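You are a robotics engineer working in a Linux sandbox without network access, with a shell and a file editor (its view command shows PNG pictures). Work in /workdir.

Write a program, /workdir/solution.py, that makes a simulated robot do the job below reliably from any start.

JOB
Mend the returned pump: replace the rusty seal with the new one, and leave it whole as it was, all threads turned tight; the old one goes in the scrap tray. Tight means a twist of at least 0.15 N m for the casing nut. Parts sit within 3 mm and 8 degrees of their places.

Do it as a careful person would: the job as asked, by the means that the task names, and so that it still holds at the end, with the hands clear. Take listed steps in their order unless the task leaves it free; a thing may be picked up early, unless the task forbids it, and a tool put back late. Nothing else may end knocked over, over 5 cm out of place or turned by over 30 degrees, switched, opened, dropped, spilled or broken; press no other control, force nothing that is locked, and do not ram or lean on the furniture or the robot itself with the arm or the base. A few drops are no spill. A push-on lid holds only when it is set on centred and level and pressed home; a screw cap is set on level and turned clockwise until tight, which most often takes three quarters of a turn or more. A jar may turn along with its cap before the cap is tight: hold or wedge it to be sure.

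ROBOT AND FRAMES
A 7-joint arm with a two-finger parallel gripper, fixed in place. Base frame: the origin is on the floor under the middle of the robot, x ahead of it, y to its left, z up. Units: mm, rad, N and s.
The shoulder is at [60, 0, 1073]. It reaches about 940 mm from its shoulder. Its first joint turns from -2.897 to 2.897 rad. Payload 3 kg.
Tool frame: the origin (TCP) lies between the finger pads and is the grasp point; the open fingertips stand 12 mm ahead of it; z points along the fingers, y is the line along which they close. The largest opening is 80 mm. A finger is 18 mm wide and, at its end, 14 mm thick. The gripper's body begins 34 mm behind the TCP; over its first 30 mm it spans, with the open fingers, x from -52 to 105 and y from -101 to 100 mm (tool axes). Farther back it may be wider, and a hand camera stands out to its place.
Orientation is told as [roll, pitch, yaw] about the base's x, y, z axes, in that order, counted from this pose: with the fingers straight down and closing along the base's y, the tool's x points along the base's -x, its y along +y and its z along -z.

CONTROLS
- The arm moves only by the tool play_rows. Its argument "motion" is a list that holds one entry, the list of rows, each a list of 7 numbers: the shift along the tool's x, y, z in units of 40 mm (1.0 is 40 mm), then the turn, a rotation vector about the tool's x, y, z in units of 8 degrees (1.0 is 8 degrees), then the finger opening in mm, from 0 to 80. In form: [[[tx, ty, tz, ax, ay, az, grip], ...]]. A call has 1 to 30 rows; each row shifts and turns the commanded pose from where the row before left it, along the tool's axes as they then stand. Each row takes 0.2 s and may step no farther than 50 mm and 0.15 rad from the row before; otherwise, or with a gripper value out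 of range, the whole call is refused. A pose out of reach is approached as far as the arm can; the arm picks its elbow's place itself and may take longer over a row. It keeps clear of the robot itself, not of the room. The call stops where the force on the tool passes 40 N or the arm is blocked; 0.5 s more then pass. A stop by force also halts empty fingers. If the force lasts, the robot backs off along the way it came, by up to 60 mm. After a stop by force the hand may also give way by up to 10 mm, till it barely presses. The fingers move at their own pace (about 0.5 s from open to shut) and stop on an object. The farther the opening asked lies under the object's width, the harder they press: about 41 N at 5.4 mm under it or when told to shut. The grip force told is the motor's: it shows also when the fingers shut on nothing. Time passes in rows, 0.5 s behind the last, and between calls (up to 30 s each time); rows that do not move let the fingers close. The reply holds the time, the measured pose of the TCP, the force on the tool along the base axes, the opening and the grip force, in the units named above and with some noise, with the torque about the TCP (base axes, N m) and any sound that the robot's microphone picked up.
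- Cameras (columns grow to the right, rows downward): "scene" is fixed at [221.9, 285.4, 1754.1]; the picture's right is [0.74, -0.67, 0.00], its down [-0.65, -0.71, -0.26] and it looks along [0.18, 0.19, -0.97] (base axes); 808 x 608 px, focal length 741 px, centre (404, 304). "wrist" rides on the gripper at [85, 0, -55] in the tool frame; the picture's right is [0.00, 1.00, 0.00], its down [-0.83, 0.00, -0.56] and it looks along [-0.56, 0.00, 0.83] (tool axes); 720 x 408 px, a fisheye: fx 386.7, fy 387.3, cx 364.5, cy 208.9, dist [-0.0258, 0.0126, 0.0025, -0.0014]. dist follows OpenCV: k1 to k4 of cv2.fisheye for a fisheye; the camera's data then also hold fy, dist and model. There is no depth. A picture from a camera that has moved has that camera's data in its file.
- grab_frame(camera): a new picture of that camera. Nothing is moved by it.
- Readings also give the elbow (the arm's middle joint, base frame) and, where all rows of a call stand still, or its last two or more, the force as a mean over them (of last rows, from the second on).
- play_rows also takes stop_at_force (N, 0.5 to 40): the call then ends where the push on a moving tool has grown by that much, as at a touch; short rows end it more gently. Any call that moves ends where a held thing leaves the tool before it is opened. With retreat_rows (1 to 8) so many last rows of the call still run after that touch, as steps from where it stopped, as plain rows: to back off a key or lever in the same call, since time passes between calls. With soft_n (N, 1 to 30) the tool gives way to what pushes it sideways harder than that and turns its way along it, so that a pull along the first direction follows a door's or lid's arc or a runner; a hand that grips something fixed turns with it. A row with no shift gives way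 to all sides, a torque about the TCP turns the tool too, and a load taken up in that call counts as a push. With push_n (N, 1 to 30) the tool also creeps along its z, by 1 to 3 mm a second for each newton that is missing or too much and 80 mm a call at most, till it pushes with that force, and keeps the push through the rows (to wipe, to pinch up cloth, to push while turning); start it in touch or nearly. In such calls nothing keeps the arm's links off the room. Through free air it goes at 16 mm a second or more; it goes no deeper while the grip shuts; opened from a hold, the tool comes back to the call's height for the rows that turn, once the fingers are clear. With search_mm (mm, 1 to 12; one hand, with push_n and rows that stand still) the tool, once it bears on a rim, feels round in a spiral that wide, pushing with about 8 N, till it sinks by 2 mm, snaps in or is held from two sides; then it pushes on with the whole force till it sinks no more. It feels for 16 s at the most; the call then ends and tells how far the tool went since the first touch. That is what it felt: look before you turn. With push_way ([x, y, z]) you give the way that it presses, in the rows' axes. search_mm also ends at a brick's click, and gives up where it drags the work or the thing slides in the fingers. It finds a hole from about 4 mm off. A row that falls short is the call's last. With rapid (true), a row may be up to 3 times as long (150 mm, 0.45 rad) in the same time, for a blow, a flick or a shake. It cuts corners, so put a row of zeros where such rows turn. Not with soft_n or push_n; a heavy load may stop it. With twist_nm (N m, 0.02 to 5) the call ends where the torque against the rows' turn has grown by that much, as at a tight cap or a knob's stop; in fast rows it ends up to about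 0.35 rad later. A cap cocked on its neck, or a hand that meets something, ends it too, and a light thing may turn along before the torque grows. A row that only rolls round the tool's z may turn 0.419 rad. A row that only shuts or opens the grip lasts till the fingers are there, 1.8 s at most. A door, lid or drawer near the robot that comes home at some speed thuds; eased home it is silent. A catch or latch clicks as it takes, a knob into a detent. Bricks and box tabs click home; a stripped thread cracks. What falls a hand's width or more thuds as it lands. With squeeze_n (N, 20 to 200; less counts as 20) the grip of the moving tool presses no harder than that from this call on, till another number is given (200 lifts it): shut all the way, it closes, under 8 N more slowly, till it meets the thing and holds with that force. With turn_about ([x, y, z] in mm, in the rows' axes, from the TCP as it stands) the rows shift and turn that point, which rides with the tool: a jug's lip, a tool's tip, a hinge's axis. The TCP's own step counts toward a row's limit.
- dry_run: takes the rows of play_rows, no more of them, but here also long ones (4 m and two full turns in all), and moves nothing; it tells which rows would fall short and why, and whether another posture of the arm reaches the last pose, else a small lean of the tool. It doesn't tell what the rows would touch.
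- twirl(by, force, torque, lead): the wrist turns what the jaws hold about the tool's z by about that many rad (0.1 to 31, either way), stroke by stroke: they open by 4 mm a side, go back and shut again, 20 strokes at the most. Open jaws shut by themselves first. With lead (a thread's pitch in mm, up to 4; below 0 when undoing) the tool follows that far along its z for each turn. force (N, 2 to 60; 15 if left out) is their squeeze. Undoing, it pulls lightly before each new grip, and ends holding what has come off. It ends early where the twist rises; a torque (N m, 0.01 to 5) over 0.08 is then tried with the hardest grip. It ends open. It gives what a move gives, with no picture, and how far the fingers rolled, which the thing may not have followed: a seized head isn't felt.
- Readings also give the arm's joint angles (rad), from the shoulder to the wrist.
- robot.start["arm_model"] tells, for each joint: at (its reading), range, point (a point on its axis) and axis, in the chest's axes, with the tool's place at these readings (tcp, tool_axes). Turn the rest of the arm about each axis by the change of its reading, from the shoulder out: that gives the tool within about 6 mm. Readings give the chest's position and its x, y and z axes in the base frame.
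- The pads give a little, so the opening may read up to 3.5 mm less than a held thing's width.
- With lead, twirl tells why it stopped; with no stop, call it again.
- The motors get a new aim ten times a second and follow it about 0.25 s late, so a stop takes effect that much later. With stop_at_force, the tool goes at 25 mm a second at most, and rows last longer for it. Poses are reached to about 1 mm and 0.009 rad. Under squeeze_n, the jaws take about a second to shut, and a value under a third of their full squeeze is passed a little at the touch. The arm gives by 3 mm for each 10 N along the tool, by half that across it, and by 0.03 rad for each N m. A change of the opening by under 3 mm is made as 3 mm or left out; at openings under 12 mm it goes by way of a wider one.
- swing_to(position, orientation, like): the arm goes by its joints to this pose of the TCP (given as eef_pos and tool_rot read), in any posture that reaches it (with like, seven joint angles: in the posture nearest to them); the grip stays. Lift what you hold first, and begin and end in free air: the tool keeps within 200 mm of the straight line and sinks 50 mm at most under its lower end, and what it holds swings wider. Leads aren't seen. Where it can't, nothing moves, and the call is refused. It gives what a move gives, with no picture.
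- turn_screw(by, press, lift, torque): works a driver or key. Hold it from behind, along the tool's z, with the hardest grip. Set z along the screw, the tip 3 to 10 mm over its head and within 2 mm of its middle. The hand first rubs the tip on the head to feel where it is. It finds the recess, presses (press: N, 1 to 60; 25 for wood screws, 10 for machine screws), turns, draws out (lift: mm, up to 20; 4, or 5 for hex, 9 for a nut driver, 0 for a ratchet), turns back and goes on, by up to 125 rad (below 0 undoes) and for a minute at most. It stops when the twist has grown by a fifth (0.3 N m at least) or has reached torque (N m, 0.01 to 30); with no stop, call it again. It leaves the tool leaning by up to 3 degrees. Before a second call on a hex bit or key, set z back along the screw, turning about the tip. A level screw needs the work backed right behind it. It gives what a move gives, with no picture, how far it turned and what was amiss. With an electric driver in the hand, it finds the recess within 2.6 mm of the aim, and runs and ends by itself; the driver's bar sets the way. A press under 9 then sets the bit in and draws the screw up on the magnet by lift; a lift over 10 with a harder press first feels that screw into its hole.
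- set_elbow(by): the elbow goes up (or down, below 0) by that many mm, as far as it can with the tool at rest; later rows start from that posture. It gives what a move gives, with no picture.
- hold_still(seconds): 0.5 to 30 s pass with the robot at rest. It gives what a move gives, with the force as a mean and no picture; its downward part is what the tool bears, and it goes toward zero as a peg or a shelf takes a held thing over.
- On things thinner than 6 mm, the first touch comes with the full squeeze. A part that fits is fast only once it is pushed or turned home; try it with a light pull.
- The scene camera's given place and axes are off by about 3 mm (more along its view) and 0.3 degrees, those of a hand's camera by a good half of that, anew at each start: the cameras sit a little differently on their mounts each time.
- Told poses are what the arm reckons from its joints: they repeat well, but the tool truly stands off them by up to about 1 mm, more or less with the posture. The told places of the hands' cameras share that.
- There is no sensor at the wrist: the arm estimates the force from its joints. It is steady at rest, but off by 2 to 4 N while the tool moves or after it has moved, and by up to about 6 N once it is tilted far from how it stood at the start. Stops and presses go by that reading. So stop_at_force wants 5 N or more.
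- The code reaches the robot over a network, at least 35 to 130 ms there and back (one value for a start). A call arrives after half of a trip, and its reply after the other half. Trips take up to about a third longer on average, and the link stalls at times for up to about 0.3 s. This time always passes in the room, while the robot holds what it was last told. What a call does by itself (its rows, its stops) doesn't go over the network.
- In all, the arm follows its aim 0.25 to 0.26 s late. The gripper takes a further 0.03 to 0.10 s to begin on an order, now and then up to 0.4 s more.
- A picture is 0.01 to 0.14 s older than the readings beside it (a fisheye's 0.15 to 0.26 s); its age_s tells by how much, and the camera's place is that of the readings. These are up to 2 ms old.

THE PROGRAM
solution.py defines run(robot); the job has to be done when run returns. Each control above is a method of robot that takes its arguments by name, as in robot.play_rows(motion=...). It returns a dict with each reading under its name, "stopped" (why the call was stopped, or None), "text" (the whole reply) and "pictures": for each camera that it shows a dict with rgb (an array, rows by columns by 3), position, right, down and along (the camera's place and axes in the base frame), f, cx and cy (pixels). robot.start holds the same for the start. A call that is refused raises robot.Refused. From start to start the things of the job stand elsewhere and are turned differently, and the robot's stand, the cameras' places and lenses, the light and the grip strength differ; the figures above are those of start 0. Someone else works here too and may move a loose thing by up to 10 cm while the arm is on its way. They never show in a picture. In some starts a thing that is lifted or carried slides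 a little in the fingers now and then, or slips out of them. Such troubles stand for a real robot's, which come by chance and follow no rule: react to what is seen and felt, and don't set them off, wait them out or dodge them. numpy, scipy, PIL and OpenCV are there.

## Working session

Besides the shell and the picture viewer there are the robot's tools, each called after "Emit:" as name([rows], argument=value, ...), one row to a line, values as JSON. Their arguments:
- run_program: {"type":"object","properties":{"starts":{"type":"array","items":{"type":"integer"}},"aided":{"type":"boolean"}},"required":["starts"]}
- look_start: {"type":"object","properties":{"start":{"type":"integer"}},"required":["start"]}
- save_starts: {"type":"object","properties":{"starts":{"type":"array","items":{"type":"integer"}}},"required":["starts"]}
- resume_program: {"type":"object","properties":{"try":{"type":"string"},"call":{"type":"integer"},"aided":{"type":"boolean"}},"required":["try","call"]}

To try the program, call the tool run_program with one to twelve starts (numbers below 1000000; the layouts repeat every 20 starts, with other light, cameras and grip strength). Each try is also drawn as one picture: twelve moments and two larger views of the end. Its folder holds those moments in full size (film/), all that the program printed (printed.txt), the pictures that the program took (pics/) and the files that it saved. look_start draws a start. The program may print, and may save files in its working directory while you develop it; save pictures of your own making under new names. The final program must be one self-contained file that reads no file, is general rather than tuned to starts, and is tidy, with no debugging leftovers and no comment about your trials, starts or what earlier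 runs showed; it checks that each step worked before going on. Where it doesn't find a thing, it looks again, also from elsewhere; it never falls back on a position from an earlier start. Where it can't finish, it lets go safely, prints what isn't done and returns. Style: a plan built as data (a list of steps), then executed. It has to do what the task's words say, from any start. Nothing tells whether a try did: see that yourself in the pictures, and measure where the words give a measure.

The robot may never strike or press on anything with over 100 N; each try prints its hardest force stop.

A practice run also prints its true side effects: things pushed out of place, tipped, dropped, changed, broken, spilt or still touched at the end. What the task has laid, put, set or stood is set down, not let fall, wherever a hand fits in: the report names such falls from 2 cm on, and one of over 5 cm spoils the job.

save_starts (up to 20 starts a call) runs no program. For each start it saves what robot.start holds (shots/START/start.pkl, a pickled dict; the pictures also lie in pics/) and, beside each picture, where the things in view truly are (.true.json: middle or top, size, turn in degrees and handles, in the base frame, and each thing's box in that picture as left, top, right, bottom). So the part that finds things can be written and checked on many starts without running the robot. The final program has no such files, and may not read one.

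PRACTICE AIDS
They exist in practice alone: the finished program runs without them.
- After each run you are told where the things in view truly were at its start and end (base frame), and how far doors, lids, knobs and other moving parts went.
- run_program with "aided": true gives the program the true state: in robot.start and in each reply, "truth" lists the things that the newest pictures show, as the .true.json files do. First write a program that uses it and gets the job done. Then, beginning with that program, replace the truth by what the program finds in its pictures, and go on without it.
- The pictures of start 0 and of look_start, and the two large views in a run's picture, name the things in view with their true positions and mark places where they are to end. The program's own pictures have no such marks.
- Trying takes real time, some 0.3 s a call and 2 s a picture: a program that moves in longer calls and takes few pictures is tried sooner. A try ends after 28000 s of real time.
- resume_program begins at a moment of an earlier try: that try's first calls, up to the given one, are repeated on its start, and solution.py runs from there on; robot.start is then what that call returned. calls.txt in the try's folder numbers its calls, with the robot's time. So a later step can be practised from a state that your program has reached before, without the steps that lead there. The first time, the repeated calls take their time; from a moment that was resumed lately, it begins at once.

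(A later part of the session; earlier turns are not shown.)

```bash
cd /workdir/dev && cat src/h_job.py src/i_plan.py src/c_models.py
```

```text
# ------------------------------------------------------------------- repair

FINGERTIP, DEEPEST, SEATED = 12.3, STUD_TIP - 42, 1.4
PITCH, THREAD, STROKE, TIGHT = 1.0, 6.0, 4.7, 0.18
WRIST_HIGH, WRIST_LOW = 1.5, -3.1
PROBES = [np.zeros(3), *(0.8 * heading(k * np.pi / 3) for k in (0, 2, 4, 1, 3, 5))]


class Job(Handler):
    """The steps of the repair. Each goes by where its part is, so that it can be tried again after a mishap."""

    def fetch(self, part, upright=True):
        """Get a part into the hand from wherever it is. To have it upright and centred in the upright hand,
        it is set down and taken anew as often as that needs."""
        for _ in range(24):
            if part.place == "lost":
                self.find(part)
            elif part.place == "loose":
                self.pick_up(part)
            elif part.place == "pump" and part.kind is NUT:
                self.unscrew(part)
            elif part.place == "pump":
                self.pull_off(part)
            elif upright and (part.pose.tilt < np.pi - 0.08 or apart(part.pose.p, np.zeros(3)) > 3.0):
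                self.park()
            else:
                return
        raise Trouble(f"the {part.name} cannot be taken as it has to be")

    def take_off(self, part):
        """Take a part off the pump and lay it aside."""
        if part.place == "pump" or apart(part.middle, self.pump.p) < 100:
            self.fetch(part, upright=False)
            self.park()

    def scrap(self, part):
        """Take a part off the pump and put it into the tray. If it fell in, it is set down anew where a hand fits."""
        self.find_tray()
        if part.place != "loose" or not self.in_tray(part) or self.grasp_for(part):
            self.fetch(part, upright=False)
            self.set_down([self.floor_at(self.tray.carry((x, y, 0)))
                           for x, y in product((0, 15, -15, 30, -30), (0, 12, -12))])
            self.find_tray()
            self.find(part)
        if not self.in_tray(part):
            raise Trouble(f"the {part.name} is not in the tray")

    def in_tray(self, part):
        return over(self.tray, np.subtract(TRAY_SIZE, 15), part.middle) and part.middle[2] < self.level + TRAY_RIM

    def locate(self, part, yaw):
        """Measure where a part sits on the pump; returns its height over its seat."""
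        shot = self.view_pump(yaw)
        self.measure_pump(shot)
        height = self.height_on_pump(part, shot)
        if height is None and part.pose is not None:
            part.place = "lost"
            raise Trouble(f"the {part.name} is not on the pump")
        height = 0.0 if height is None or height < SEATED else height
        part.pose = part.seat(self.pump).shifted(height * UP)
        return height

    def check_seated(self, part, yaw):
        if self.locate(part, yaw) > 0:
            raise Trouble(f"the {part.name} does not sit on its seat")

    def pull_off(self, part):
        kind, arm = part.kind, self.arm
        yaw = self.stud_yaw(0.0 if kind is COVER else np.pi)
        self.locate(part, yaw)
        arm.jaws(opening_for(kind.width + 2.0 * (kind is IMPELLER)))
        hand = hand_pose(part.pose.p + kind.grip * UP, nearest_angle(self.pump.yaw, yaw, np.pi / 3))
        hand = at_least(hand, self.level + DEEPEST)
        arm.reach(at_least(hand.shifted(25 * UP), self.level + STUD_TIP + 22))
        self.come_down(hand, (18, 6, 0))
        self.take(part, part.pose, kind.width)
        arm.nudge(-14.0, step=2.0)
        if not arm.go(Pose(at_height(hand.p, self.cruise), hand.R), step=10.0):
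            raise Trouble(f"the {part.name} does not come off")

    def hand_for(self, pose, yaw):
        """The hand pose, at about this yaw, that gives the held part a pose."""
        held, upright = self.held.pose, hand_pose(pose.p, yaw).R
        if self.held.kind is COVER:
            return min((Pose(pose.p, spin(bearing(way)) @ pose.R) @ held.inverse() for way in STUD_WAYS),
                       key=lambda hand: abs(nearest_angle(hand_yaw(hand) - yaw, 0.0)))
        frame = swing_between(upright @ held.axis, pose.axis) @ upright
        return Pose(pose.p - frame @ held.p, frame)

    def line_up(self, part, yaw, entry):
        """Bring the held part over its seat and measure both; returns the hand's pose at the seat."""
        arm = self.arm
        above = self.hand_for(part.seat(self.pump), yaw)
        arm.travel(Pose(at_height(above.p, self.cruise), above.R), self.cruise)
        arm.reach(at_least(above.shifted((entry + 25) * UP), self.level + STUD_TIP + 30))
        shot = arm.look()
        self.measure_held(shot)
        if part.kind is not COVER:
            self.measure_pump(shot)
        seat = part.seat(self.pump)
        if part.kind is NUT:
            stud = seat.shifted(-NUT.seat * UP)
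            stud, _ = best_placed([shot], STUD, stud, disc(2.5, 0.25))
            stud, met = fit([shot], STUD, stud, (1, 1, 0, 0, 0, 0), reaches=(2, 1.5, 1.5))
            seat = stud.shifted(NUT.seat * UP) if met > 0.4 else seat
        return self.hand_for(seat, yaw)

    def thread(self, hand, entry):
        """Feel the held part onto the tip of its shaft or studs, which it meets entry mm over the hand's goal."""
        self.come_down(hand, (entry + 16, entry + 8))
        for offset in PROBES:
            self.come_down(hand.shifted(offset), (entry + 3,))
            if self.push_to(hand.p[2] + entry - 5.0, 10.0) < 2.0:
                return
            self.arm.nudge(-3.5, step=4.0)
        raise Trouble(f"the {self.held.name} does not go on")

    def push_to(self, z, force):
        """Push down until the hand is at this height or bears this force; returns what is left to go."""
        arm, idle = self.arm, self.arm.lifting_force
        arm.nudge(arm.pose.p[2] - z, step=1.3, stop_at_force=force)
        for _ in range(12):
            left, spare = arm.pose.p[2] - z, force - (arm.lifting_force - idle)
            if left < 0.6 or spare < 3:
                break
            arm.nudge(min(left + 0.5, GIVE * spare), step=1.5)
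        left = arm.pose.p[2] - z
        arm.nudge(arm.aim.p[2] - arm.pose.p[2], step=3.0)
        return left

    def press_home(self, part, force):
        """Press on a fitted part with the fingertips; tells by how much it stands too high."""
        arm = self.arm
        top = part.seat(self.pump).p + (part.kind.height + FINGERTIP) * UP
        hand = hand_pose(top, self.stud_yaw(np.pi))
        arm.travel(at_least(hand, self.level + SHAFT_TIP + 28), self.cruise)
        arm.jaws(13.0 if part.kind is not CLIP else 4.0)
        self.come_down(hand, (8,))
        return self.push_to(top[2] - 1.5, force) - 1.5

    def fit_on_shaft(self, part):
        kind, yaw = part.kind, self.stud_yaw(np.pi)
        entry, force = SHAFT_TIP - kind.seat, 16.0 if kind is IMPELLER else 30.0
        self.fetch(part)
        hand = self.line_up(part, yaw, entry)
        self.thread(hand, entry)
        self.push_to(max(hand.p[2], self.level + DEEPEST), force)
        self.release("pump")
        if self.press_home(part, force) > 2.0:
            raise Trouble(f"the {part.name} is not home")
        self.check_seated(part, yaw)

    def fit_cover(self, part):
        yaw, entry = self.stud_yaw(0.0), STUD_TIP - COVER.seat - COVER_EARS
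        if part.place == "loose":
            self.measure_pump(self.view_pump(yaw))
        self.fetch(part)
        hand = self.line_up(part, yaw, entry)
        self.thread(hand, entry)
        if self.push_to(hand.p[2] - 1.0, 18.0) > 2.5:
            raise Trouble("the cover does not go down over the studs")
        self.release("pump")
        self.check_seated(part, yaw)

    def wound_yaw(self, wrist):
        """The hand's yaw over the pump with the last joint at about this angle."""
        return bearing(self.pump.p - SHOULDER) - wrist

    def wind_wrist(self, angle):
        self.arm.play(self.arm.roll(angle - self.arm.wrist, self.arm.opening))

    def stroke(self, point, angle):
        """Centre the open hand on a nut, turn the nut once, let go and turn back."""
        arm, opening = self.arm, opening_for(NUT.width)
        rows = (arm.rows_to(hand_pose(point, hand_yaw(arm.aim))) + arm.still(SHUT) + arm.roll(angle, SHUT)
                + arm.still(opening) + arm.roll(-angle, opening))
        if not arm.play(rows):
            raise Trouble("the hand was stopped while it turned a nut")

    def comes_free(self):
        """Pull lightly at the gripped nut, and leave it lifted if it follows."""
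        before = self.arm.pose.p[2]
        self.arm.nudge(-3.0, step=3.5)
        if self.arm.pose.p[2] - before > 1.7:
            return True
        self.arm.nudge(3.0, step=3.5)
        return False

    def unscrew(self, part):
        arm, opening = self.arm, opening_for(NUT.width)
        height = self.locate(part, self.wound_yaw(WRIST_HIGH))
        grip = part.pose.p + NUT.grip * UP
        arm.jaws(opening)
        arm.reach(hand_pose(at_height(grip, self.cruise), hand_yaw(arm.aim)))
        self.wind_wrist(WRIST_HIGH)
        self.come_down(hand_pose(grip, hand_yaw(arm.aim)), (22, 8, 0))
        seat, rise = part.seat(self.pump), PITCH * STROKE / (2 * np.pi)
        while height + rise < THREAD:
            self.stroke(seat.p + (NUT.grip + height + rise / 2) * UP, -STROKE)
            height += rise
        height = max(height, THREAD)
        for _ in range(8):
            arm.go(hand_pose(seat.p + (NUT.grip + height) * UP, hand_yaw(arm.aim)))
            arm.jaws(SHUT)
            arm.play(arm.roll(-STROKE, SHUT))
            held = arm.pose.inverse() @ seat.shifted(height * UP)
            if self.comes_free():
                self.take(part, arm.pose @ held, NUT.width)
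                arm.go(arm.aim.shifted(16 * UP), step=4.0)
                return
            arm.play(arm.still(opening) + arm.roll(STROKE, opening))
        raise Trouble(f"the {part.name} does not come off")

    def screw_on(self, part):
        arm, yaw, entry = self.arm, self.wound_yaw(WRIST_LOW), STUD_TIP - NUT.seat
        self.fetch(part)
        hand = self.line_up(part, yaw, entry)
        self.thread(hand, entry)
        self.push_to(hand.p[2] + THREAD - 1.0, 7.0)
        self.release("pump")
        self.wind_wrist(WRIST_LOW)
        grip, height = at_height(arm.aim.p, self.level + NUT.seat + NUT.grip), THREAD
        while height > -0.5:
            height -= PITCH * STROKE / (2 * np.pi)
            self.stroke(grip + max(height, 0.0) * UP, STROKE)
        for _ in range(3):
            arm.call("twirl", by=4.0, lead=PITCH, force=30, torque=TIGHT)
            if "twist" in (arm.state["stopped"] or ""):
                break
        else:
            raise Trouble(f"the {part.name} does not get tight")
        self.check_seated(part, yaw)

    def recover(self):
        """After a mishap, note what the hand has lost, get it into free air and lay aside what it holds."""
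        arm = self.arm
        if self.held is not None and arm.least_width is None:
            part, self.held = self.held, None
            part.place, part.pose = "lost", arm.pose @ part.pose
        if self.held is None and arm.opening < arm.width:
            arm.jaws(opening_for(arm.width))
        arm.rise(self.cruise)
        if self.held is not None:
            part = self.held
            self.park()
            part.place = "lost"

    def withdraw(self):
        self.arm.rise(OVERLOOK)


# --------------------------------------------------------------------- plan

NUTS = ("nut 1", "nut 2", "nut 3")
PLAN = [
    ("survey",),
    *(("take_off", part) for part in (*NUTS, "cover", "clip", "impeller")),
    ("scrap", "rusty seal"),
    *(("fit_on_shaft", part) for part in ("new seal", "impeller", "clip")),
    ("fit_cover", "cover"),
    *(("screw_on", nut) for nut in NUTS),
    ("withdraw",),
]
ATTEMPTS, SEARCHES = 10, 2


def carry_out(job, step):
    """Try a step until it works; tells whether it did."""
    action, *names = step
    troubles = []
    while len(troubles) < ATTEMPTS and sum(isinstance(trouble, Missing) for trouble in troubles) < SEARCHES:
        try:
            if troubles:
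                job.recover()
            if names:
                job.find_missing()
            getattr(job, action)(*(job.parts[name] for name in names))
            return True
        except (Trouble, job.robot.Refused) as trouble:
            print(f"{' '.join(step)}: {trouble}")
            troubles.append(trouble)
    return False


def run(robot):
    job = Job(robot)
    for index, step in enumerate(PLAN):
        if not carry_out(job, step):
            carry_out(job, ("recover",))
            print("Not done:", "; ".join(" ".join(step) for step in PLAN[index:]))
            return
    print("The pump has its new seal and is closed tight.")


# ------------------------------------------------------------------- models

BRASS, BLUE, METAL, LIGHT = (0.7, 0.0, -0.7), (-0.4, -0.4, 0.8), (1.0, -0.7, 0.2), (0.35, 0.35, 0.35)
NOT_GREEN = (0.9, -1.1, 0.2)
STUD_CIRCLE, STUD_TIP, SHAFT_TIP = 48.0, 151.0, 124.0
STUD_WAYS = [heading(k * 2 * np.pi / 3) for k in range(3)]
PLATE_SIZE, PLATE_TOP = (124.0, 124.0), 6.0
COVER_EARS = 38.0
UPRIGHT, LYING, UPSIDE_DOWN = (0.0, 0.0), (np.pi / 2, np.pi / 3), (np.pi, 0.0)
ANY_WAY_UP = np.pi


def hole(radius, z, mix, **place):
    return Drum(radius, z, z, tuple(-value for value in mix), **place)


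def raised(model, z, x=0.0, y=0.0):
    return [replace(drum, foot=drum.foot + z, top=drum.top + z, x=drum.x + x, y=drum.y + y) for drum in model]


def at_studs(model, z=0.0):
    return [drum for way in STUD_WAYS for drum in raised(model, z, *(STUD_CIRCLE * way[:2]))]


@dataclass(frozen=True)
class Kind:
    """A sort of part. Heights count from its foot."""
    model: list
    colours: tuple          # the masks in which it is spotted, the telling one first
    area: tuple             # the least and most that it covers there, in mm^2
    seat: float             # the height of its foot over the bench when it is fitted
    holds: tuple            # heights and widths at which the pads can take it, the usual one first
    steady: float           # the tilt from which it still falls back on its foot
    rests: tuple = (UPRIGHT, LYING, UPSIDE_DOWN)    # the tilts and rolls at which it comes to rest

    @cached_property
    def points(self):
        return np.concatenate([drum.points for drum in self.model])

    @cached_property
    def core(self):
        """Points well inside the outline."""
        points = np.concatenate([drum.points for drum in self.model if drum.top > drum.foot])
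        return 0.7 * points + 0.15 * self.height * UP

    @property
    def height(self):
        return self.points[:, 2].max()

    @property
    def radius(self):
        return np.linalg.norm(self.points[:, :2], axis=1).max()

    @property
    def grip(self):
        return self.holds[0][0] + PAD

    @property
    def width(self):
        return self.holds[0][1]

    def resting(self, frame, spot):
        """The pose, turned as frame is, with the middle over a spot and the lowest point level with it."""
        middle = frame[:, 2] * self.height / 2
        return Pose(spot - at_height(middle, (self.points @ frame[2]).min()), frame)


def seal(top, bore):
    return [Drum(12.3, 0, 4, None, ANY, ANY), Drum(11.0, 4, 10.5), Drum(12.5, 10.7, 14, top, top, top, blunt=True),
            hole(bore, 14, top), hole(bore, 0, ANY)]


PAD = 8.0
NUT = Kind([Drum(7.0, 0, 3.5, None, None, ANY), Drum(11.1, 3.5, 13.8, BRASS, BRASS, BRASS),
            hole(3.6, 13.8, BRASS), hole(3.6, 0, BRASS)],
           ("brass",), (100, 800), seat=136, holds=((6, 22), (9, 22)), steady=0.45)
COVER = Kind([Drum(34.0, 0, 45.6, ANY, ANY, ANY), Drum(12.8, 46, 64.2, METAL), hole(9.0, 64.2, METAL),
              hole(31.0, 0, ANY), *at_studs([Drum(9.0, COVER_EARS, 46, ANY, ANY, ANY), hole(4.0, 46, LIGHT)])],
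             ("other", "grey"), (300, 12000), seat=90, holds=((53, 26), (57, 26), (26, 68), (18, 68)), steady=0.45,
             rests=(UPRIGHT, LYING, UPSIDE_DOWN, (2.43, np.pi / 3), *product((2.68,), (-0.7, 0.0, 0.7))))
CLIP = Kind([Drum(8.9, 0, 11.3, ANY, ANY, ANY, blunt=True), hole(5.0, 0, LIGHT)],
            ("grey",), (100, 700), seat=116, holds=((5.5, 18),), steady=0.6)
IMPELLER = Kind([Drum(27.9, 3.8, 4.8, BRASS, None, BRASS), Drum(21.0, 0, 8.3, ANY, None, ANY),
                 Drum(8.2, 8.3, 10.6, ANY), hole(5.4, 10.6, LIGHT), hole(5.4, 0, LIGHT)],
                ("brass",), (400, 3400), seat=105, holds=((5.5, 56),), steady=1.33,
                rests=tuple(product(np.linspace(0, np.pi, 11), (0.0,))))
OLD_SEAL = Kind(seal(ANY, 5.9), ("rust", "dull"), (60, 1000), seat=91, holds=((10.5, 25), (7, 25)),
                steady=ANY_WAY_UP, rests=(UPRIGHT, LYING))
NEW_SEAL = Kind(seal(BLUE, 5.2), ("blue", "dull"), (40, 1000), seat=91, holds=((5.5, 25), (7, 25)), steady=0.7)
STUD = [Drum(3.0, 137, STUD_TIP - 0.8, NOT_GREEN, NOT_GREEN, blunt=True)]
BODY = [Drum(37.0, 10, 90), Drum(30.1, 90, 93.3, METAL), hole(26.9, 93.6, METAL),
        Drum(4.8, 90, SHAFT_TIP - 2, None, ANY), *at_studs([Drum(2.9, 85, 137, None, ANY), *STUD])]
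MOUNTING = [Box((-57, -23, 30), (-35, 23, 72)), Drum(49.0, 0, 24), Drum(39.0, 0, 86),
            *at_studs([Drum(10.0, 80, 90), Drum(4.5, 90, STUD_TIP)])]
PLATE = [Box((-62, -62, 0), (62, 62, PLATE_TOP))]
PUMP_BULK = [Drum(36.0, 5, 136), *at_studs([Drum(9.0, 83, 150)])]


@dataclass(eq=False)
class Part:
    """A part and what is known of it. place is pump, hand, loose or lost.
    In the hand its pose counts from the hand's."""
    name: str
    kind: Kind
    place: str = "pump"
    stud: int = None
    pose: Pose = None

    @property
    def middle(self):
        return self.pose.carry(self.kind.height / 2 * UP)

    @property
    def top(self):
        return self.pose.carry(self.kind.points)[:, 2].max()

    def seat(self, pump):
        beside = 0.0 if self.stud is None else STUD_CIRCLE * STUD_WAYS[self.stud]
        return pump @ Pose(beside + self.kind.seat * UP)


def pumps_in(shot):
    """Poses at which three brass patches stand as the casing nuts do, the best first."""
    nuts = shot.blobs("brass", BENCH + NUT.seat + 10, *NUT.area)
    found = []
    for three in combinations(nuts, 3):
        miss = max(abs(apart(a, b) - STUD_CIRCLE * np.sqrt(3)) for a, b in combinations(three, 2))
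        middle = np.mean(three, axis=0)
        around = np.array([[at_height(middle, BENCH) + 125 * heading(angle) for angle in np.arange(0, 6.2, 0.2)]])
        if miss < 12 and 250 < apart(middle, SHOULDER) < 850 and shot.sample(shot.masks["bench"], around).mean() > 0.3:
            yaw = np.angle(sum(np.exp(3j * bearing(nut - middle)) for nut in three)) / 3
            found.append((miss, Pose(at_height(middle, BENCH), spin(yaw))))
    return [pose for _, pose in sorted(found, key=lambda entry: entry[0])]


TRAY_SIZE, TRAY_FLOOR, TRAY_RIM = (130.0, 100.0), 4.0, 28.0
TRAY_WALLS = [*(Box((x, -50, 0), (x + 4, 50, TRAY_RIM)) for x in (-65, 61)),
              *(Box((-65, y, 0), (65, y + 4, TRAY_RIM)) for y in (-50, 46))]


def tray_in(shot):
    """The pose of the red tray, if the picture shows the whole of it."""
    contours, _ = cv2.findContours(shot.masks["red"].astype(np.uint8), cv2.RETR_EXTERNAL, cv2.CHAIN_APPROX_NONE)
    for contour in sorted(contours, key=cv2.contourArea, reverse=True)[:3]:
        rim = np.array([shot.on_level(pixel, BENCH + 0.7 * TRAY_RIM)[:2] for pixel in cv2.convexHull(contour)[:, 0]])
        middle, sides, degrees = cv2.minAreaRect(rim.astype(np.float32))
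        if np.all(np.abs(np.sort(sides)[::-1] - TRAY_SIZE - 5) < 20):
            return Pose(at_height(middle, BENCH), spin(np.radians(degrees + 90 * (sides[0] < sides[1]))))
    return None
```

```bash
cd /workdir/dev && cat src/b_vision.py; cat ed.py; cat sh.sh; ls; ls ../runs | tail -20
```

```text
@dataclass(frozen=True)
class Box:
    low: tuple
    high: tuple

    @property
    def points(self):
        return np.array(list(product(*zip(self.low, self.high))), float)

    @property
    def skin(self):
        """Points all over the faces."""
        grid = np.array(list(product(*(np.linspace(low, high, int((high - low) / 11) + 2)
                                       for low, high in zip(self.low, self.high)))))
        return grid[np.any((grid == self.low) | (grid == self.high), axis=1)]

    def hides(self, eye, points):
        way = points - eye + 1e-9
        first, second = (np.array(self.low) - eye) / way, (np.array(self.high) - eye) / way
        enter, leave = np.minimum(first, second).max(axis=-1), np.maximum(first, second).min(axis=-1)
        return (enter < leave) & (enter < 1) & (leave > 0)


@dataclass(frozen=True)
class Drum:
    """An upright cylinder. Its top rim, sides and bottom rim each show as a step in a mix of
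    red, green and blue (inside minus outside), as any step, or not at all.
    Of a blunt drum's nearer end only the far half of the rim shows."""
    radius: float
    foot: float
    top: float
    rim: tuple = None
    sides: tuple = None
    base: tuple = None
    x: float = 0.0
    y: float = 0.0
    blunt: bool = False

    @property
    def points(self):
        heights = np.linspace(self.foot, self.top, int(np.ceil((self.top - self.foot) / 10)) + 1)
        return np.array([(self.x, self.y, z) + self.radius * heading(angle) for z in heights for angle in YAWS])

    def hides(self, eye, points):
        if self.top - self.foot < 0.5:
            return False
        way, offset = eye - points + 1e-9, points[..., :2] - (self.x, self.y)
        level = np.sum(way[..., :2] ** 2, axis=-1)
        nearest = -np.sum(offset * way[..., :2], axis=-1) / level
        square = nearest ** 2 - (np.sum(offset ** 2, axis=-1) - (self.radius - 0.1) ** 2) / level
        half = np.sqrt(np.maximum(square, 0.0))
        first, second = ((z - points[..., 2]) / way[..., 2] for z in (self.foot + 0.1, self.top - 0.1))
        enter = np.maximum.reduce([nearest - half, np.minimum(first, second), 0 * half])
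        return enter < np.minimum(nearest + half, np.maximum(first, second)).clip(max=1.0)


def hidden(model, eye, points):
    """Which points a solid of the model hides from eye."""
    behind = np.zeros(points.shape[:-1], bool)
    for solid in model:
        behind |= solid.hides(eye, points)
    return behind


# ------------------------------------------------------------------ cameras

class Shot:
    """A picture and the camera that took it; mount corrects the camera's told place."""

    def __init__(self, picture, mount=np.zeros(6), hand=None, opening=80.0):
        self.picture, self.hand, self.blur, self.fingers, self.in_front = picture, hand, 0.7, [], []
        if hand is not None:
            finger = [Box((-10, opening / 2 - 1, -9), (10, opening / 2 + 15, 13)),
                      Box((-11, opening / 2 + 5, -40), (11, opening / 2 + 30, -4))]
            self.fingers = [(finger, hand), (finger, hand @ Pose(np.zeros(3), spin(np.pi)))]
        self.rgb = cv2.GaussianBlur(np.asarray(picture["rgb"], np.float32), (0, 0), self.blur)
        self.focal = np.array([picture["f"], picture.get("fy", picture["f"])])
        self.centre = np.array([picture["cx"], picture["cy"]])
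        self.bend = picture["dist"] if picture.get("model") == "fisheye" else None
        self.remount(mount)

    def remount(self, mount):
        axes = np.array([self.picture[name] for name in ("right", "down", "along")], float)
        self.origin = np.asarray(self.picture["position"], float) + mount[:3] @ axes
        self.axes = turn(mount[3:]) @ axes

    def softened(self, blur):
        """The same picture with broad edges, for a coarse search."""
        soft = copy(self)
        soft.rgb, soft.blur = cv2.GaussianBlur(self.rgb, (0, 0), blur), blur
        return soft

    def bent(self, angle):
        return angle * np.polyval([*self.bend[::-1], 1.0], angle ** 2)

    def project(self, points):
        seen = (np.asarray(points, float) - self.origin) @ self.axes.T
        if self.bend is None:
            scale = 1.0 / np.maximum(seen[..., 2], 1e-3)
        else:
            off_axis = np.hypot(seen[..., 0], seen[..., 1]) + 1e-9
            scale = self.bent(np.minimum(np.arctan2(off_axis, seen[..., 2]), 1.5)) / off_axis
        return seen[..., :2] * scale[..., None] * self.focal + self.centre

    def on_level(self, pixel, z):
        """The point at height z that shows at this pixel."""
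        flat = (np.asarray(pixel, float) - self.centre) / self.focal
        depth = 1.0
        if self.bend is not None:
            radius = angle = np.linalg.norm(flat) + 1e-9
            for _ in range(8):
                angle += radius - self.bent(angle)
            depth = radius / np.tan(angle)
        ray = np.array([*flat, depth]) @ self.axes
        return self.origin + ray * (z - self.origin[2]) / min(ray[2], -1e-3)

    def colours(self, pixels):
        pixels = pixels.astype(np.float32)
        return cv2.remap(self.rgb, pixels[..., 0], pixels[..., 1], cv2.INTER_LINEAR,
                         borderMode=cv2.BORDER_REPLICATE)

    def gains(self, pixels):
        """How much more an edge counts at these pixels for lying in the shade."""
        return np.clip(100.0 / (self.colours(pixels).mean(axis=-1) + 20.0), 1.0, 2.0)

    def shows(self, points, margin=3):
        """Which points lie inside the picture and not behind a finger or a model in front."""
        pixels = self.project(points)
        size = np.array(self.rgb.shape[1::-1])
        shown = np.all((pixels > margin) & (pixels < size - 1 - margin), axis=-1)
        for model, pose in self.fingers + self.in_front:
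            shown &= ~hidden(model, pose.inverse().carry(self.origin), pose.inverse().carry(points))
        return shown

    @cached_property
    def masks(self):
        """Where the picture shows each colour, judged against the green of the bench."""
        rgb = cv2.GaussianBlur(self.rgb, (0, 0), 0.8) + 6.0
        red, blue, light = np.log(rgb[..., 0] / rgb[..., 1]), np.log(rgb[..., 2] / rgb[..., 1]), rgb.mean(axis=2)
        green = (red < 0) & (blue < 0.1) & (red + blue < -0.15) & (light > 45)
        if green.sum() < 100:
            raise Trouble("the picture does not show the bench")
        red, blue = red - np.median(red[green]), blue - np.median(blue[green])
        light = light / np.median(light[green])
        grey = (red > 0.05) & (red < 0.5) & (blue > 0.0) & (blue < 0.45) & (red + blue > 0.22)
        glaring = (rgb[..., 0] > 240) & (rgb[..., 1] - rgb[..., 2] > 45)
        bench = (abs(red) < 0.13) & (abs(blue) < 0.11) & (light > 0.5) & (light < 1.7)
        scarlet = (red > 0.6) & (red + 2 * blue > 0.55)
        brown = (red > 0.25) & (red < 0.85) & (blue > -0.35) & (blue < 0.03) & ~scarlet
        return {"bench": bench,
                "red": scarlet,
                "other": ~bench & ~scarlet,
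                "brass": (red > 0.12) & (blue < -0.14) | glaring,
                "blue": (blue > 0.35) & (red < 0.0),
                "grey": grey,
                "rust": brown & (red > 0.48),
                "dull": (grey | brown) & (light < 1.15),
                "white": grey & (light > 1.15)}

    def unexplained(self):
        """Where the picture shows none of the models in front."""
        covered = np.zeros(self.rgb.shape[:2], np.uint8)
        for model, pose in self.fingers + self.in_front:
            for solid in model:
                corners = np.clip(self.project(pose.carry(solid.points)), -5000, 5000).astype(np.int32)
                cv2.fillConvexPoly(covered, cv2.convexHull(corners), 1)
        return cv2.dilate(covered, np.ones((5, 5), np.uint8)) == 0

    def blobs(self, colour, z, least, most):
        """Middles, at height z, of the compact patches of a colour whose area in mm^2 lies in a range.
        Drawings, which have paper around them, are left out."""
        mask = ndimage.binary_fill_holes(ndimage.binary_opening(self.masks[colour] & self.unexplained()))
        _, _, stats, middles = cv2.connectedComponentsWithStats(mask.astype(np.uint8))
        found = []
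        for (_, _, width, height, area), middle in zip(stats[1:], middles[1:]):
            point = self.on_level(middle, z)
            size = np.linalg.norm(point - self.origin) / self.focal[0]
            if least < area * size ** 2 < most and max(width, height) * size < 1.5 * most ** 0.5 and self.shows(point):
                low, high = np.maximum(middle - 50 / size, 0).astype(int), (middle + 50 / size).astype(int) + 1
                if self.masks["white"][low[1]:high[1], low[0]:high[0]].mean() < 0.4:
                    found.append(point)
        return found

    def sample(self, mask, points):
        pixels = self.project(points).astype(np.float32)
        return cv2.remap(mask.astype(np.uint8), pixels[..., 0], pixels[..., 1], cv2.INTER_NEAREST) > 0


# ----------------------------------------------------------- outline fitting

ANY = (0.0, 0.0, 0.0)
MOUNT_PLAY = (2.0, 2.0, 2.0, 0.004, 0.004, 0.004)


def outline(model, eye):
    """The edges of a model that show from eye: points, tangents, outward ways and colour mixes."""
    edges = []
    for drum in model:
        middle = np.array([drum.x, drum.y, 0.0])
        angles = np.linspace(0, 2 * np.pi, int(np.clip(5 * drum.radius, 20, 100)), endpoint=False)
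        out = np.stack([np.cos(angles), np.sin(angles), 0 * angles], axis=1)
        far = out @ (eye - middle) < drum.radius
        for z, mix, nearer in ((drum.top, drum.rim, eye[2] > drum.top), (drum.foot, drum.base, eye[2] < drum.foot)):
            if mix is not None:
                ways = out[far] if drum.blunt and nearer else out
                edges.append((middle + drum.radius * ways + z * UP, np.cross(UP, ways), ways, mix))
        if drum.sides is not None and apart(eye, middle) > drum.radius:
            heights = np.arange(drum.foot + 0.7, drum.top - 0.3, 1.3)[:, None]
            for side in (1, -1):
                way = heading(bearing(eye - middle) + side * np.arccos(drum.radius / apart(eye, middle)))
                edges.append((middle + drum.radius * way + heights * UP, UP, way, drum.sides))
    points, tangents, outs, mixes = (
        np.concatenate([np.broadcast_to(edge[k], edge[0].shape) for edge in edges]) for k in range(4))
    shown = ~hidden(model, eye, points)
    return points[shown], tangents[shown], outs[shown], mixes[shown]


class Outline:
    """A model's edges as they fall in one picture."""

    def __init__(self, shot, model, pose, every=1):
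        edges = [column[::every] for column in outline(model, pose.inverse().carry(shot.origin))]
        shown = shot.shows(pose.carry(edges[0]))
        self.shot = shot
        self.points, tangents, outs, self.mixes = (column[shown] for column in edges)
        self.pixels = self.pixels_at(pose)
        along = shot.project(pose.carry(self.points + 0.1 * tangents)) - self.pixels
        outward = shot.project(pose.carry(self.points + 0.1 * outs)) - self.pixels
        normals = along[:, ::-1] * (1, -1) / (np.linalg.norm(along, axis=1, keepdims=True) + 1e-12)
        self.normals = normals * np.sign(np.sum(normals * outward, axis=1, keepdims=True))
        self.gains = shot.gains(self.pixels[:, None]) if len(self.points) else 1.0

    def pixels_at(self, pose):
        return self.shot.project(pose.carry(self.points))

    def steps(self, pixels):
        """How well the picture shows each edge at these pixels (edges by places by 2)."""
        half = self.shot.blur * self.normals[:, None]
        step = self.shot.colours(pixels - half) - self.shot.colours(pixels + half)
        mixed = np.maximum(np.einsum("nkc,nc->nk", step, self.mixes), 0.0)
        return self.gains * np.where(self.mixes.any(axis=1)[:, None], mixed, 0.6 * np.linalg.norm(step, axis=2))

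    def seek(self, reach):
        """For each edge, how far out it truly lies, in pixels, and a weight for that finding."""
        offsets = np.arange(-reach - 1, reach + 1.01, 0.5)
        steps = self.steps(self.pixels[:, None] + offsets[:, None] * self.normals[:, None])
        peaks = (steps[:, 1:-1] >= steps[:, :-2]) & (steps[:, 1:-1] > steps[:, 2:])
        liking = peaks * steps[:, 1:-1] * np.exp(-0.5 * (offsets[1:-1] / reach) ** 2)
        rows, best = np.arange(len(steps)), liking.argmax(axis=1) + 1
        before, peak, after = (steps[rows, best + k] for k in (-1, 0, 1))
        fine = 0.25 * (after - before) / np.maximum(2 * peak - before - after, 1e-6)
        weights = peaks.any(axis=1) * peak ** 2 / (peak ** 2 + 7.0 ** 2)
        return offsets[best] + np.clip(fine, -0.25, 0.25), weights


def best_placed(shots, model, pose, shifts=np.zeros((1, 3)), every=1):
    """The pose, moved by that shift at which the pictures support its outline best, and that support."""
    support = np.zeros(len(shifts))
    for shot in shots:
        line = Outline(shot, model, pose, every)
        if len(line.points):
            steps = line.steps(shot.project(pose.carry(line.points)[:, None] + shifts))
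            support += np.sum(steps / (steps + 12.0) - 0.3, axis=0)
    return pose.shifted(shifts[support.argmax()]), float(support.max())


def best_of(shots, model, poses, shifts):
    return max((best_placed(shots, model, pose, shifts) for pose in poses), key=lambda found: found[1])[0]


def disc(reach, step, first=X, second=Y):
    """Shifts on a grid that two unit vectors span."""
    offsets = np.arange(-reach, reach + step / 2, step)
    return np.array([a * first + b * second for a, b in product(offsets, offsets) if np.hypot(a, b) <= reach])


def fit(shots, model, pose, play, axes=np.eye(3), mount=None, reaches=(4, 3, 2, 1.5, 1.5, 1.5)):
    """Refine pose until the model's outline lies on the edges of the pictures.

    play gives the likely error of three shifts and three turns along axes (0 holds one fixed).
    A given mount is refined in place as well. Returns the pose and the share of edges met.
    """
    play = np.array([*play, *(MOUNT_PLAY if mount is not None else ())], float)
    free = np.flatnonzero(play)
    first_mount = None if mount is None else mount.copy()

    def posed(amounts):
        change = np.zeros(len(play))
        change[free] = amounts * play[free]
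        if mount is not None:
            mount[:] = first_mount + change[6:]
            for shot in shots:
                shot.remount(mount)
        return Pose(pose.p + axes @ change[:3], turn(axes @ change[3:6]) @ pose.R)

    amounts, met = np.zeros(len(free)), 0.0
    for reach in reaches:
        lines = [line for line in (Outline(shot, model, posed(amounts)) for shot in shots) if len(line.points)]
        if sum(len(line.points) for line in lines) < 15:
            return posed(0 * amounts), 0.0
        misses, weights = (np.concatenate(column) for column in zip(*(line.seek(reach) for line in lines)))
        slopes = []
        for nudge in np.eye(len(free)):
            nudged = posed(amounts + 1e-3 * nudge)
            slopes.append(np.concatenate(
                [np.sum((line.pixels_at(nudged) - line.pixels) * line.normals, axis=1) / 1e-3 for line in lines]))
        slopes, step = np.array(slopes).T, np.zeros(len(free))
        for tolerance in (reach, reach / 2, reach / 3):
            trust = weights / (1 + ((misses - slopes @ step) / tolerance) ** 2)
            step = np.linalg.solve(slopes.T @ (trust[:, None] * slopes) + np.eye(len(free)),
                                   slopes.T @ (trust * misses) - amounts)
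        amounts = amounts + step
        met = float(np.mean(weights * (np.abs(misses - slopes @ step) < 1.0)))
    return posed(amounts), met
import glob
def sub(k,a,b,n=1):
    f=glob.glob(f'/workdir/dev/src/{k}_*.py')[0] if len(k)==1 else k
    s=open(f).read(); assert a in s,(f,a); assert n!=1 or s.count(a)==1,('multiple',f,a); open(f,'w').write(s.replace(a,b))
def between(k,a,b,new):
    """replace from the start of a up to (not including) b"""
    f=glob.glob(f'/workdir/dev/src/{k}_*.py')[0] if len(k)==1 else k
    s=open(f).read(); i=s.index(a); j=len(s) if b is None else s.index(b,i+1); open(f,'w').write(s[:i]+new+s[j:])
#!/bin/bash
# sh.sh run from-pattern [lines]
awk -v p="$2" 'index($0,p){f=1} f' /workdir/runs/$1/log.txt | head -${3:-60} | sed -e "s/{'stop_at_force': \([0-9.]*\)}/S\1/" -e 's/STOP stopped in row \([0-9]*\): the force on the tool changed by as much as was.*/STOP\1/' -e 's/ returned pump:[^ ]*//' -e 's/ q\[[^]]*\]//' -e 's/ t[0-9.]* p/ p/' | cut -c1-${4:-170}
a.txt
a1.txt
a2.txt
build.py
drops.py
e1.py
e10.py
e11.py
e12.py
e13.py
e14.py
e15.py
e16.py
e17.py
e2.py
e3.py
e4.py
e5.py
e6.py
e7.py
e8.py
e9.py
ed.py
fk.py
lg.sh
lib.py
mont.py
o.png
p1.py
p2.py
p3.py
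p4.py
p5.py
p6.py
p7.py
p8.py
p9.py
roll.py
sh.sh
src
src_024
src_027
src_028
src_030
src_032
t1.py
t10.py
t11.py
t12.py
t13.py
t14.py
t15.py
t16.py
t17.py
t18.py
t19.py
t2.py
t20.py
t21.py
t22.py
t23.py
t24.py
t25.py
t26.py
t27.py
t3.py
t4.py
t5.py
t6.py
t7.py
t8.py
t9.py
util.py
view.py
wrap.py
x1.py
029_start19
029_start6
030_start20
030_start23
030_start27
030_start30
030_start34
030_start36
030_start38
030_start39
031_start27
032_start40
032_start43
032_start45
032_start47
032_start50
032_start51
032_start54
032_start56
033_start43
```

```bash
cd /workdir/dev && ls -t *.py | head -5; cat e17.py; echo ----; cat e16.py; echo; ls ../runs/033*; cut -c1-600 ../runs/033_start43/printed.txt | head -40; cut -c1-500 ../runs/033_start43/log.txt | head -40
```

```text
t27.py
p9.py
p8.py
t26.py
wrap.py
def run(robot):
    a = Arm(robot)
    nuts=[np.array(t['centre'],float) for t in things(a.truth,'casing nut')]
    c=np.mean(nuts,0); az=np.arctan2(c[1],c[0]-60)
    a.fly(Z(c,1100),down(az))
    k=0
    def both():
        nonlocal k
        a.snap('u%d'%k); a.call('hold_still',seconds=0.5); a.snap('v%d'%k); k+=1
    for z,ys in ((950,(-1.4,0,1.57,3.0)),(1010,(3.0,1.57,0,-1.4))):
        for y in ys:
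            cur=yaw_of(a.cR); tgt=az+y
            a.fly(Z(c,z),down(tgt)); both()
    for y in (-1.4,0,1.57):
        a.fly(*a.view(Z(c,890),190,az+y,0.5)); both()
----
def run(robot):
    a = Arm(robot)
    t0=time.time()
    nuts=[np.array(t['centre'],float) for t in things(a.truth,'casing nut')]
    if len(nuts)<3:
        a.fly(np.array([400,250,1150.]),down(0.5)); a.snap('sc','scene'); a.snap('w')
        nuts=[np.array(t['centre'],float) for t in things(a.truth,'casing nut')]
    c=np.mean(nuts,0); az=np.arctan2(c[1],c[0]-60)
    a.fly(Z(c,1100),down(az)); a.snap('high0'); a.snap('high0s','scene')
    k=0
    for z,ys in ((950,(-1.4,0,1.57,3.0)),(1010,(3.0,1.57,0,-1.4))):
        for y in ys:
            cur=yaw_of(a.cR); tgt=az+y
            a.fly(Z(c,z),down(tgt) if abs(((tgt-cur)+np.pi)%(2*np.pi)-np.pi)<2.5 else a.cR); a.snap('v%d'%k); k+=1
    for y in (-1.4,0,1.57):
        a.fly(*a.view(Z(c,890),190,az+y,0.5)); a.snap('v%d'%k); k+=1
    a.fly(Z(c,1050),down(az)); a.snap('high1')
    a.jaws(0); a.snap('shut')
    print('REAL',t0,time.time())

calls.txt
film
film.png
printed.txt
solution.py
start 1075.0 [534.8, 387.8, 940.3] [0.003, -0.349, 2.88] [2.737, -1.159, -1.74, 1.695, -0.822, 1.417, -1.731] [362.8, -42.1, 1187.0] None
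{'stopped': None, 'text': 'would fall short: row 12 (row 12: joint 1 at its end (1 is at the shoulder); short by 4.0 mm and 0.052 rad; another posture of the arm reaches the last pose)', 'would fall short': 'row 12 (row 12: joint 1 at its end (1 is at the shoulder); short by 4.0 mm and 0.052 rad; another posture of the arm reaches the last pose)'}
{'stopped': None, 'text': 'every row is in reach', 'every row is in reach': ''}
rose 1076.3 [535.3, 387.4, 1000.6] [0.004, -0.351, 2.88] [2.728, -1.101, -1.667, 1.646, -0.759, 1.508, -1.731] [354.0, -38.8, 1208.9] None
elbow 1077.6 [535.1, 387.9, 1001.0] [0.004, -0.351, 2.882] [2.852, -0.723, -2.009, 1.681, -0.353, 1.326, -1.97] [306.9, 3.9, 1287.1] None
t: 1077.6
eef_pos: [535.1, 387.9, 1001.0]
tool_rot: [0.004, -0.351, 2.882]
force: [1.2, -0.2, 0.0]
moment: [-0.09, 0.29, -0.06]
grip_width: 32.8
grip_force: 0.0
joint angles: [2.852, -0.723, -2.009, 1.681, -0.353, 1.326, -1.97]
elbow: [306.9, 3.9, 1287.1]
out of reach, approached as far as the arm c
swung 1082.0 [535.6, 387.8, 1001.1] [0.001, -0.349, 2.883] [0.565, 0.394, 0.049, 1.688, 0.253, 1.299, -2.368] [225.1, 109.2, 1333.0] None
t: 1082.0
eef_pos: [535.6, 387.8, 1001.1]
tool_rot: [0.001, -0.349, 2.883]
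force: [-0.8, -1.6, 1.9]
moment: [-0.19, 0.04, 0.11]
grip_width: 32.8
grip_force: 0.1
joint angles: [0.565, 0.394, 0.049, 1.688, 0.253, 1.299, -2.368]
elbow: [225.1, 109.2, 1333.0]
chest position: [-0.0, -0.1, 1072.9]
chest a
swung 1084.0 [535.9, 387.8, 1070.2] [0.002, -0.347, 2.881] [0.408, 0.349, 0.229, 1.588, 0.19, 1.438, -2.297] [220.9, 90.1, 1341.9] None
t: 1084.0
eef_pos: [535.9, 387.8, 1070.2]
tool_rot: [0.002, -0.347, 2.881]
force: [-1.0, -1.5, 0.2]
moment: [0.05, -0.09, -0.08]
grip_width: 32.8
grip_force: 0.1
joint angles: [0.408, 0.349, 0.229, 1.588, 0.19, 1.438, -2.297]
elbow: [220.9, 90.1, 1341.9]
chest position: [-0.0, -0.1, 1072.9]
chest ax
moved 1089.6 [266.0, 390.3, 939.8] [0.002, 0.0, -0.256] [0.524, -0.124, 0.571, 2.574, 0.11, 0.674, 1.262] [64.1, 54.1, 1395.2] Nonecut: ../runs/033_start43/log.txt: No such file or directory
```

```bash
cd /workdir/dev && grep -n "PRINT\|INJECT\|STEP" ../runs/032_start43/log.txt | cut -c1-160; echo; grep -n "PRINT\|INJECT\|STEP" ../runs/032_start51/log.txt | cut -c1-160
```

```text
1:STEP ('survey',) call 0 real 0
25:STEP ('take_off', 'nut 1') call 37 real 56
60:STEP ('take_off', 'nut 2') call 68 real 201
88:INJECT nut 2 at [-93.0,54.0,199.0]
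90:PRINT take_off nut 2: the part slipped out of the fingers
111:STEP ('take_off', 'nut 3') call 112 real 356
145:STEP ('take_off', 'cover') call 142 real 489
167:STEP ('take_off', 'clip') call 160 real 511
189:STEP ('take_off', 'impeller') call 178 real 533
203:INJECT impeller at [0.0,0.0,152.0]
205:PRINT take_off impeller: the part slipped out of the fingers
231:STEP ('scrap', 'rusty seal') call 211 real 563
248:INJECT rusty seal at [220.0,-63.0,165.0]
250:PRINT scrap rusty seal: the part slipped out of the fingers
306:STEP ('fit_on_shaft', 'new seal') call 282 real 647
320:INJECT new seal at [-126.0,1.0,79.0]
323:PRINT fit_on_shaft new seal: the part slipped out of the fingers
392:STEP ('fit_on_shaft', 'impeller') call 354 real 746
438:STEP ('fit_on_shaft', 'clip') call 392 real 799
452:INJECT clip at [-2.0,-115.0,199.0]
455:PRINT fit_on_shaft clip: the part slipped out of the fingers
490:PRINT fit_on_shaft clip: the jaws shut to 0.0 mm instead of 11 mm
683:PRINT fit_on_shaft clip: the hand did not get to its place
688:PRINT fit_on_shaft clip: the hand did not get to its place
693:PRINT fit_on_shaft clip: the hand did not get to its place
698:PRINT fit_on_shaft clip: the hand did not get to its place
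703:PRINT fit_on_shaft clip: the hand did not get to its place
708:PRINT fit_on_shaft clip: the hand did not get to its place
713:PRINT fit_on_shaft clip: the hand did not get to its place
718:PRINT fit_on_shaft clip: the hand did not get to its place
719:STEP ('recover',) call 623 real 1080
720:PRINT Not done: fit_on_shaft clip; fit_cover cover; screw_on nut 1; screw_on nut 2; screw_on nut 3; withdraw

1:STEP ('survey',) call 0 real 0
25:STEP ('take_off', 'nut 1') call 37 real 57
52:INJECT nut 1 at [-50.0,110.0,199.0]
54:PRINT take_off nut 1: the part slipped out of the fingers
75:STEP ('take_off', 'nut 2') call 80 real 217
102:INJECT nut 2 at [-79.0,28.0,199.0]
104:PRINT take_off nut 2: the part slipped out of the fingers
143:PRINT take_off nut 2: the hand did not get to its place
148:PRINT take_off nut 2: the hand did not get to its place
153:PRINT take_off nut 2: the hand did not get to its place
158:PRINT take_off nut 2: the hand did not get to its place
163:PRINT take_off nut 2: the hand did not get to its place
168:PRINT take_off nut 2: the hand did not get to its place
173:PRINT take_off nut 2: the hand did not get to its place
178:PRINT take_off nut 2: the hand did not get to its place
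183:PRINT take_off nut 2: the hand did not get to its place
184:STEP ('recover',) call 172 real 447
189:PRINT recover: the hand did not get to its place
194:PRINT recover: the hand did not get to its place
199:PRINT recover: the hand did not get to its place
204:PRINT recover: the hand did not get to its place
209:PRINT recover: the hand did not get to its place
214:PRINT recover: the hand did not get to its place
219:PRINT recover: the hand did not get to its place
224:PRINT recover: the hand did not get to its place
229:PRINT recover: the hand did not get to its place
234:PRINT recover: the hand did not get to its place
235:PRINT Not done: take_off nut 2; take_off nut 3; take_off cover; take_off clip; take_off impeller; scrap rusty seal; fit_on_shaft new seal; fit_on_shaft impe
```

```bash
cd /workdir/dev && sed -n '122,150p' ../runs/032_start51/log.txt | cut -c1-420; cat ../runs/033_start43/solution.py | tail -30
```

```text
  FIT lying_pose pics[118, 123] p[270.12,388.79,758.05] d[0.34,-1.86,3.35] yaw-180.00 tilt177.9 met0.54 
 <identify=1.00 nut 2 loose [269.86,389.18,740.95] tilt0.0 | casing nut:[299,468,747]/y173/t0 casing nut:[270,389,747]/y88/t0 casing nut:[358,315,883]/y-45/t0 returned pump:[346,361,818]/y-45/t0
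 <find nut 2 loose [269.86,389.18,740.95] tilt0.0 | casing nut:[299,468,747]/y173/t0 casing nut:[270,389,747]/y88/t0 casing nut:[358,315,883]/y-45/t0 returned pump:[346,361,818]/y-45/t0
  #124 rows2  t280.0 p[269.9,388.4,939.5] a[-0.5,-0.3,-0.5] r[0.004,0.0,2.091] F[2.0,1.4,-1.0] m0.02 w80.2/0.0 q[0.48,0.6,-1.1] e1395  
  #125 rows19  t285.0 p[265.1,390.3,940.1] a[-0.4,-0.0,0.1] r[0.002,-0.597,-0.26] F[2.6,-0.5,0.4] m0.18 w80.2/0.0 q[-0.13,1.42,1.72] e1359  
  #126 rows3  t286.3 p[266.2,390.8,824.3] a[0.7,0.5,-0.3] r[-0.001,-0.606,-0.262] F[1.1,0.4,-0.3] m0.15 w80.2/0.1 q[-0.76,2.06,2.01] e1325  
  #127 rows1  t287.5 p[265.9,390.5,824.5] a[0.2,0.0,-0.0] r[-0.002,-0.602,-0.26] F[1.1,0.0,-1.3] m0.11 w33.8/0.0 q[-0.76,2.06,2.01] e1325  
  FIT examine pics[129] p[269.79,388.55,740.78] d[0.13,0.27,-0.16] yaw-0.00 tilt0.0 met0.65 
 <examine=1.00 nut 2 loose [269.79,388.55,740.78] tilt0.0 | casing nut:[299,468,747]/y173/t0 casing nut:[270,389,747]/y88/t0 casing nut:[358,315,883]/y-45/t0 returned pump:[346,361,818]/y-45/t0
  #130 rows1  t290.5 p[265.9,390.6,824.5] a[0.5,0.9,0.0] r[-0.002,-0.602,-0.26] F[1.1,0.1,-1.4] m0.1 w33.8/0.0 q[-0.76,2.06,2.01] e1325  
  #131 rows4 {'stop_at_force': 10} t292.6 p[265.0,389.6,786.4] a[-0.4,-0.1,-0.1] r[-0.002,-0.602,-0.26] F[2.1,0.4,1.0] m0.03 w33.8/0.0 q[-0.85,2.18,1.98] e1294  
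  #132 rows2 {'stop_at_force': 10} t293.8 p[265.4,389.7,771.5] a[-0.0,-0.0,0.0] r[-0.002,-0.602,-0.258] F[1.2,1.7,0.5] m0.04 w33.8/0.0 q[-0.87,2.22,1.94] e1279  
  #133 rows3 {'stop_at_force': 10} t295.0 p[265.9,389.6,764.6] a[0.5,-0.1,0.1] r[0.002,-0.593,-0.254] F[0.7,0.2,0.3] m0.05 w33.8/0.1 q[-0.88,2.24,1.89] e1272  
  #134 rows1  t296.1 p[265.8,389.6,764.7] a[0.2,-0.1,0.2] r[0.002,-0.593,-0.254] F[0.3,0.9,0.2] m0.03 w19.8/45.3 q[-0.88,2.24,1.9] e1272  
 <take nut 2 hand [9.95,-0.06,22.14] tilt34.0 | casing nut:[299,468,747]/y173/t0 casing nut:[270,389,747]/y88/t0 casing nut:[358,315,883]/y-45/t0 returned pump:[346,361,818]/y-45/t0
  #135 rows3  t297.2 p[265.5,389.7,789.6] a[-0.1,0.0,0.1] r[0.002,-0.593,-0.254] F[1.4,0.4,0.6] m0.03 w19.8/45.0 q[-0.85,2.17,1.96] e1297  
  #136 rows4  t299.1 p[265.1,388.4,939.0] a[-0.4,-1.3,-1.0] r[0.0,-0.593,-0.254] F[1.7,0.6,-0.7] m-0.14 w19.8/45.1 q[-0.12,1.39,1.75] e1364  
  #137 rows2  t300.1 p[202.4,421.8,940.6] a[0.0,-0.2,0.6] r[0.0,-0.602,-0.256] F[2.0,1.2,-0.1] m-0.04 w19.8/44.8 q[-0.07,1.52,1.77] e1349  
  #138 rows4  t301.8 p[202.4,421.6,870.9] a[0.0,-0.4,66.1] r[0.0,-0.601,-0.255] F[1.3,2.3,-0.3] m0.03 w19.8/45.4 q[-0.48,1.92,2.05] e1351  ["out of reach, approached as far as the arm can: row 3 (row 3: the arm would meet the robot's body; short by 32.0 mm and 0.0 rad)"]
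  #139 rows2  t302.6 p[202.3,421.4,869.5] a[-0.1,-0.6,64.7] r[0.0,-0.601,-0.255] F[-0.2,1.9,-0.2] m0.08 w19.8/45.2 q[-0.48,1.92,2.05] e1350  ["out of reach, approached as far as the arm can: row 1 (row 1: the arm would meet the robot's body; short by 32.0 mm and 0.0 rad)"]
  #140 rows2  t303.4 p[202.2,421.4,869.5] a[-0.2,-0.6,64.7] r[0.0,-0.601,-0.255] F[-0.1,2.1,-0.1] m0.07 w19.8/45.4 q[-0.48,1.92,2.05] e1350  ["out of reach, approached as far as the arm can: row 1 (row 1: the arm would meet the robot's body; short by 32.0 mm and 0.0 rad)"]
PRINT take_off nut 2: the hand did not get to its place
  #141 rows2  t304.5 p[201.6,422.0,939.8] a[-0.6,0.6,-0.2] r[0.0,-0.601,-0.255] F[0.6,1.9,0.1] m-0.1 w19.8/44.6 q[-0.06,1.5,1.87] e1363  
  #142 rows4  t306.6 p[202.9,422.5,868.1] a[0.5,0.5,63.3] r[0.002,-0.599,-0.255] F[1.5,0.6,-0.3] m0.07 w19.8/45.1 q[-0.5,1.94,2.06] e1351  ["out of reach, approached as far as the arm can: row 3 (row 3: the arm would meet the robot's body; short by 29.0 mm and 0.0 rad)"]
  #143 rows2  t307.4 p[202.8,422.2,867.0] a[0.4,0.2,62.2] r[0.0,-0.6,-0.255] F[0.7,0.2,-0.8] m0.16 w19.8/44.4 q[-0.51,1.94,2.06] e1350  ["out of reach, approached as far as the arm can: row 1 (row 1: the arm would meet the robot's body; short by 30.0 mm and 0.0 rad)"]
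  #144 rows2  t308.2 p[203.0,422.0,865.4] a[0.6,0.0,60.6] r[0.0,-0.6,-0.255] F[0.5,0.8,-0.2] m0.13 w19.8/45.0 q[-0.51,1.95,2.06] e1349  ["out of reach, approached as far as the arm can: row 1 (row 1: the arm would meet the robot's body; short by 30.0 mm and 0.0 rad)"]
PRINT take_off nut 2: the hand did not get to its place
  #145 rows2  t309.2 p[202.2,421.5,940.1] a[-0.8,-0.5,0.1] r[0.0,-0.6,-0.255] F[2.0,1.0,-0.8] m-0.13 w19.8/45.6 q[-0.06,1.49,1.88] e1365  
  #146 rows4  t311.2 p[202.2,421.9,872.6] a[-0.2,-0.1,67.8] r[0.0,-0.6,-0.255] F[0.7,0.0,-1.1] m0.04 w19.8/45.2 q[-0.47,1.91,2.05] e1352  ["out of reach, approached as far as the arm can: row 3 (row 3: the arm would meet the robot's body; short by 34.0 mm and 0.0 rad)"]
    show('start')
    tgt=hand_pose([542,401,827],1.52,0.22)
    r=robot.dry_run(motion=[arm.rows_to(tgt)[:30]]); print({k:v for k,v in r.items() if k!='pictures'})
    r=robot.dry_run(motion=[arm.rows_to(arm.aim.shifted(50*UP))]); print({k:v for k,v in r.items() if k!='pictures'})
    arm.rise(1000); show('rose')
    arm.call('set_elbow',by=300); show('elbow'); print(arm.state['text'][:300])
    def swing():
        p=arm.pose; b=bearing(p.p-SHOULDER)
        like=[b,0.3,0,1.9,0,1.6,nearest_angle(b-hand_yaw(p),WRIST_MIDDLE)]
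        try:
            arm.call('swing_to',position=list(arm.state['eef_pos']),orientation=list(arm.state['tool_rot']),like=like); arm.aim=arm.pose; show('swung'); print(arm.state['text'][:300])
        except robot.Refused as e: print('refused',e)
    swing()
    arm.rise(1070); swing()
    for p,yaw in (((266,390,940),-0.25),((400,200,940),2.0),((202,421,940),0.5),((450,396,940),0.5)):
        arm.travel(hand_pose(p,yaw),940); show('moved')
        arm.call('set_elbow',by=300); arm.aim=arm.pose; show('elbow')
        swing()
    for x in range(150,500,50):
        line=''
        for y in range(-400,700,50):
            k=0
            for lean in (0,0.6):
                b=bearing(np.array([x,y,0])-SHOULDER); h=hand_pose((x,y,760),b,-lean)
                if not within_reach(h): line+='_'; continue
                w=[arm.aim,at_least(h,940),h]; m=[a.inverse()@c for a,c in zip(w,w[1:])]
                t=robot.dry_run(motion=[[[*(s.p/40),*(turn_of(s.R)/TURN_UNIT),30] for s in m]])['text']
                line+='B' if 'body' in t else 'x' if 'short by' in t else '.'
            line+=' '
        print(x,line)
```

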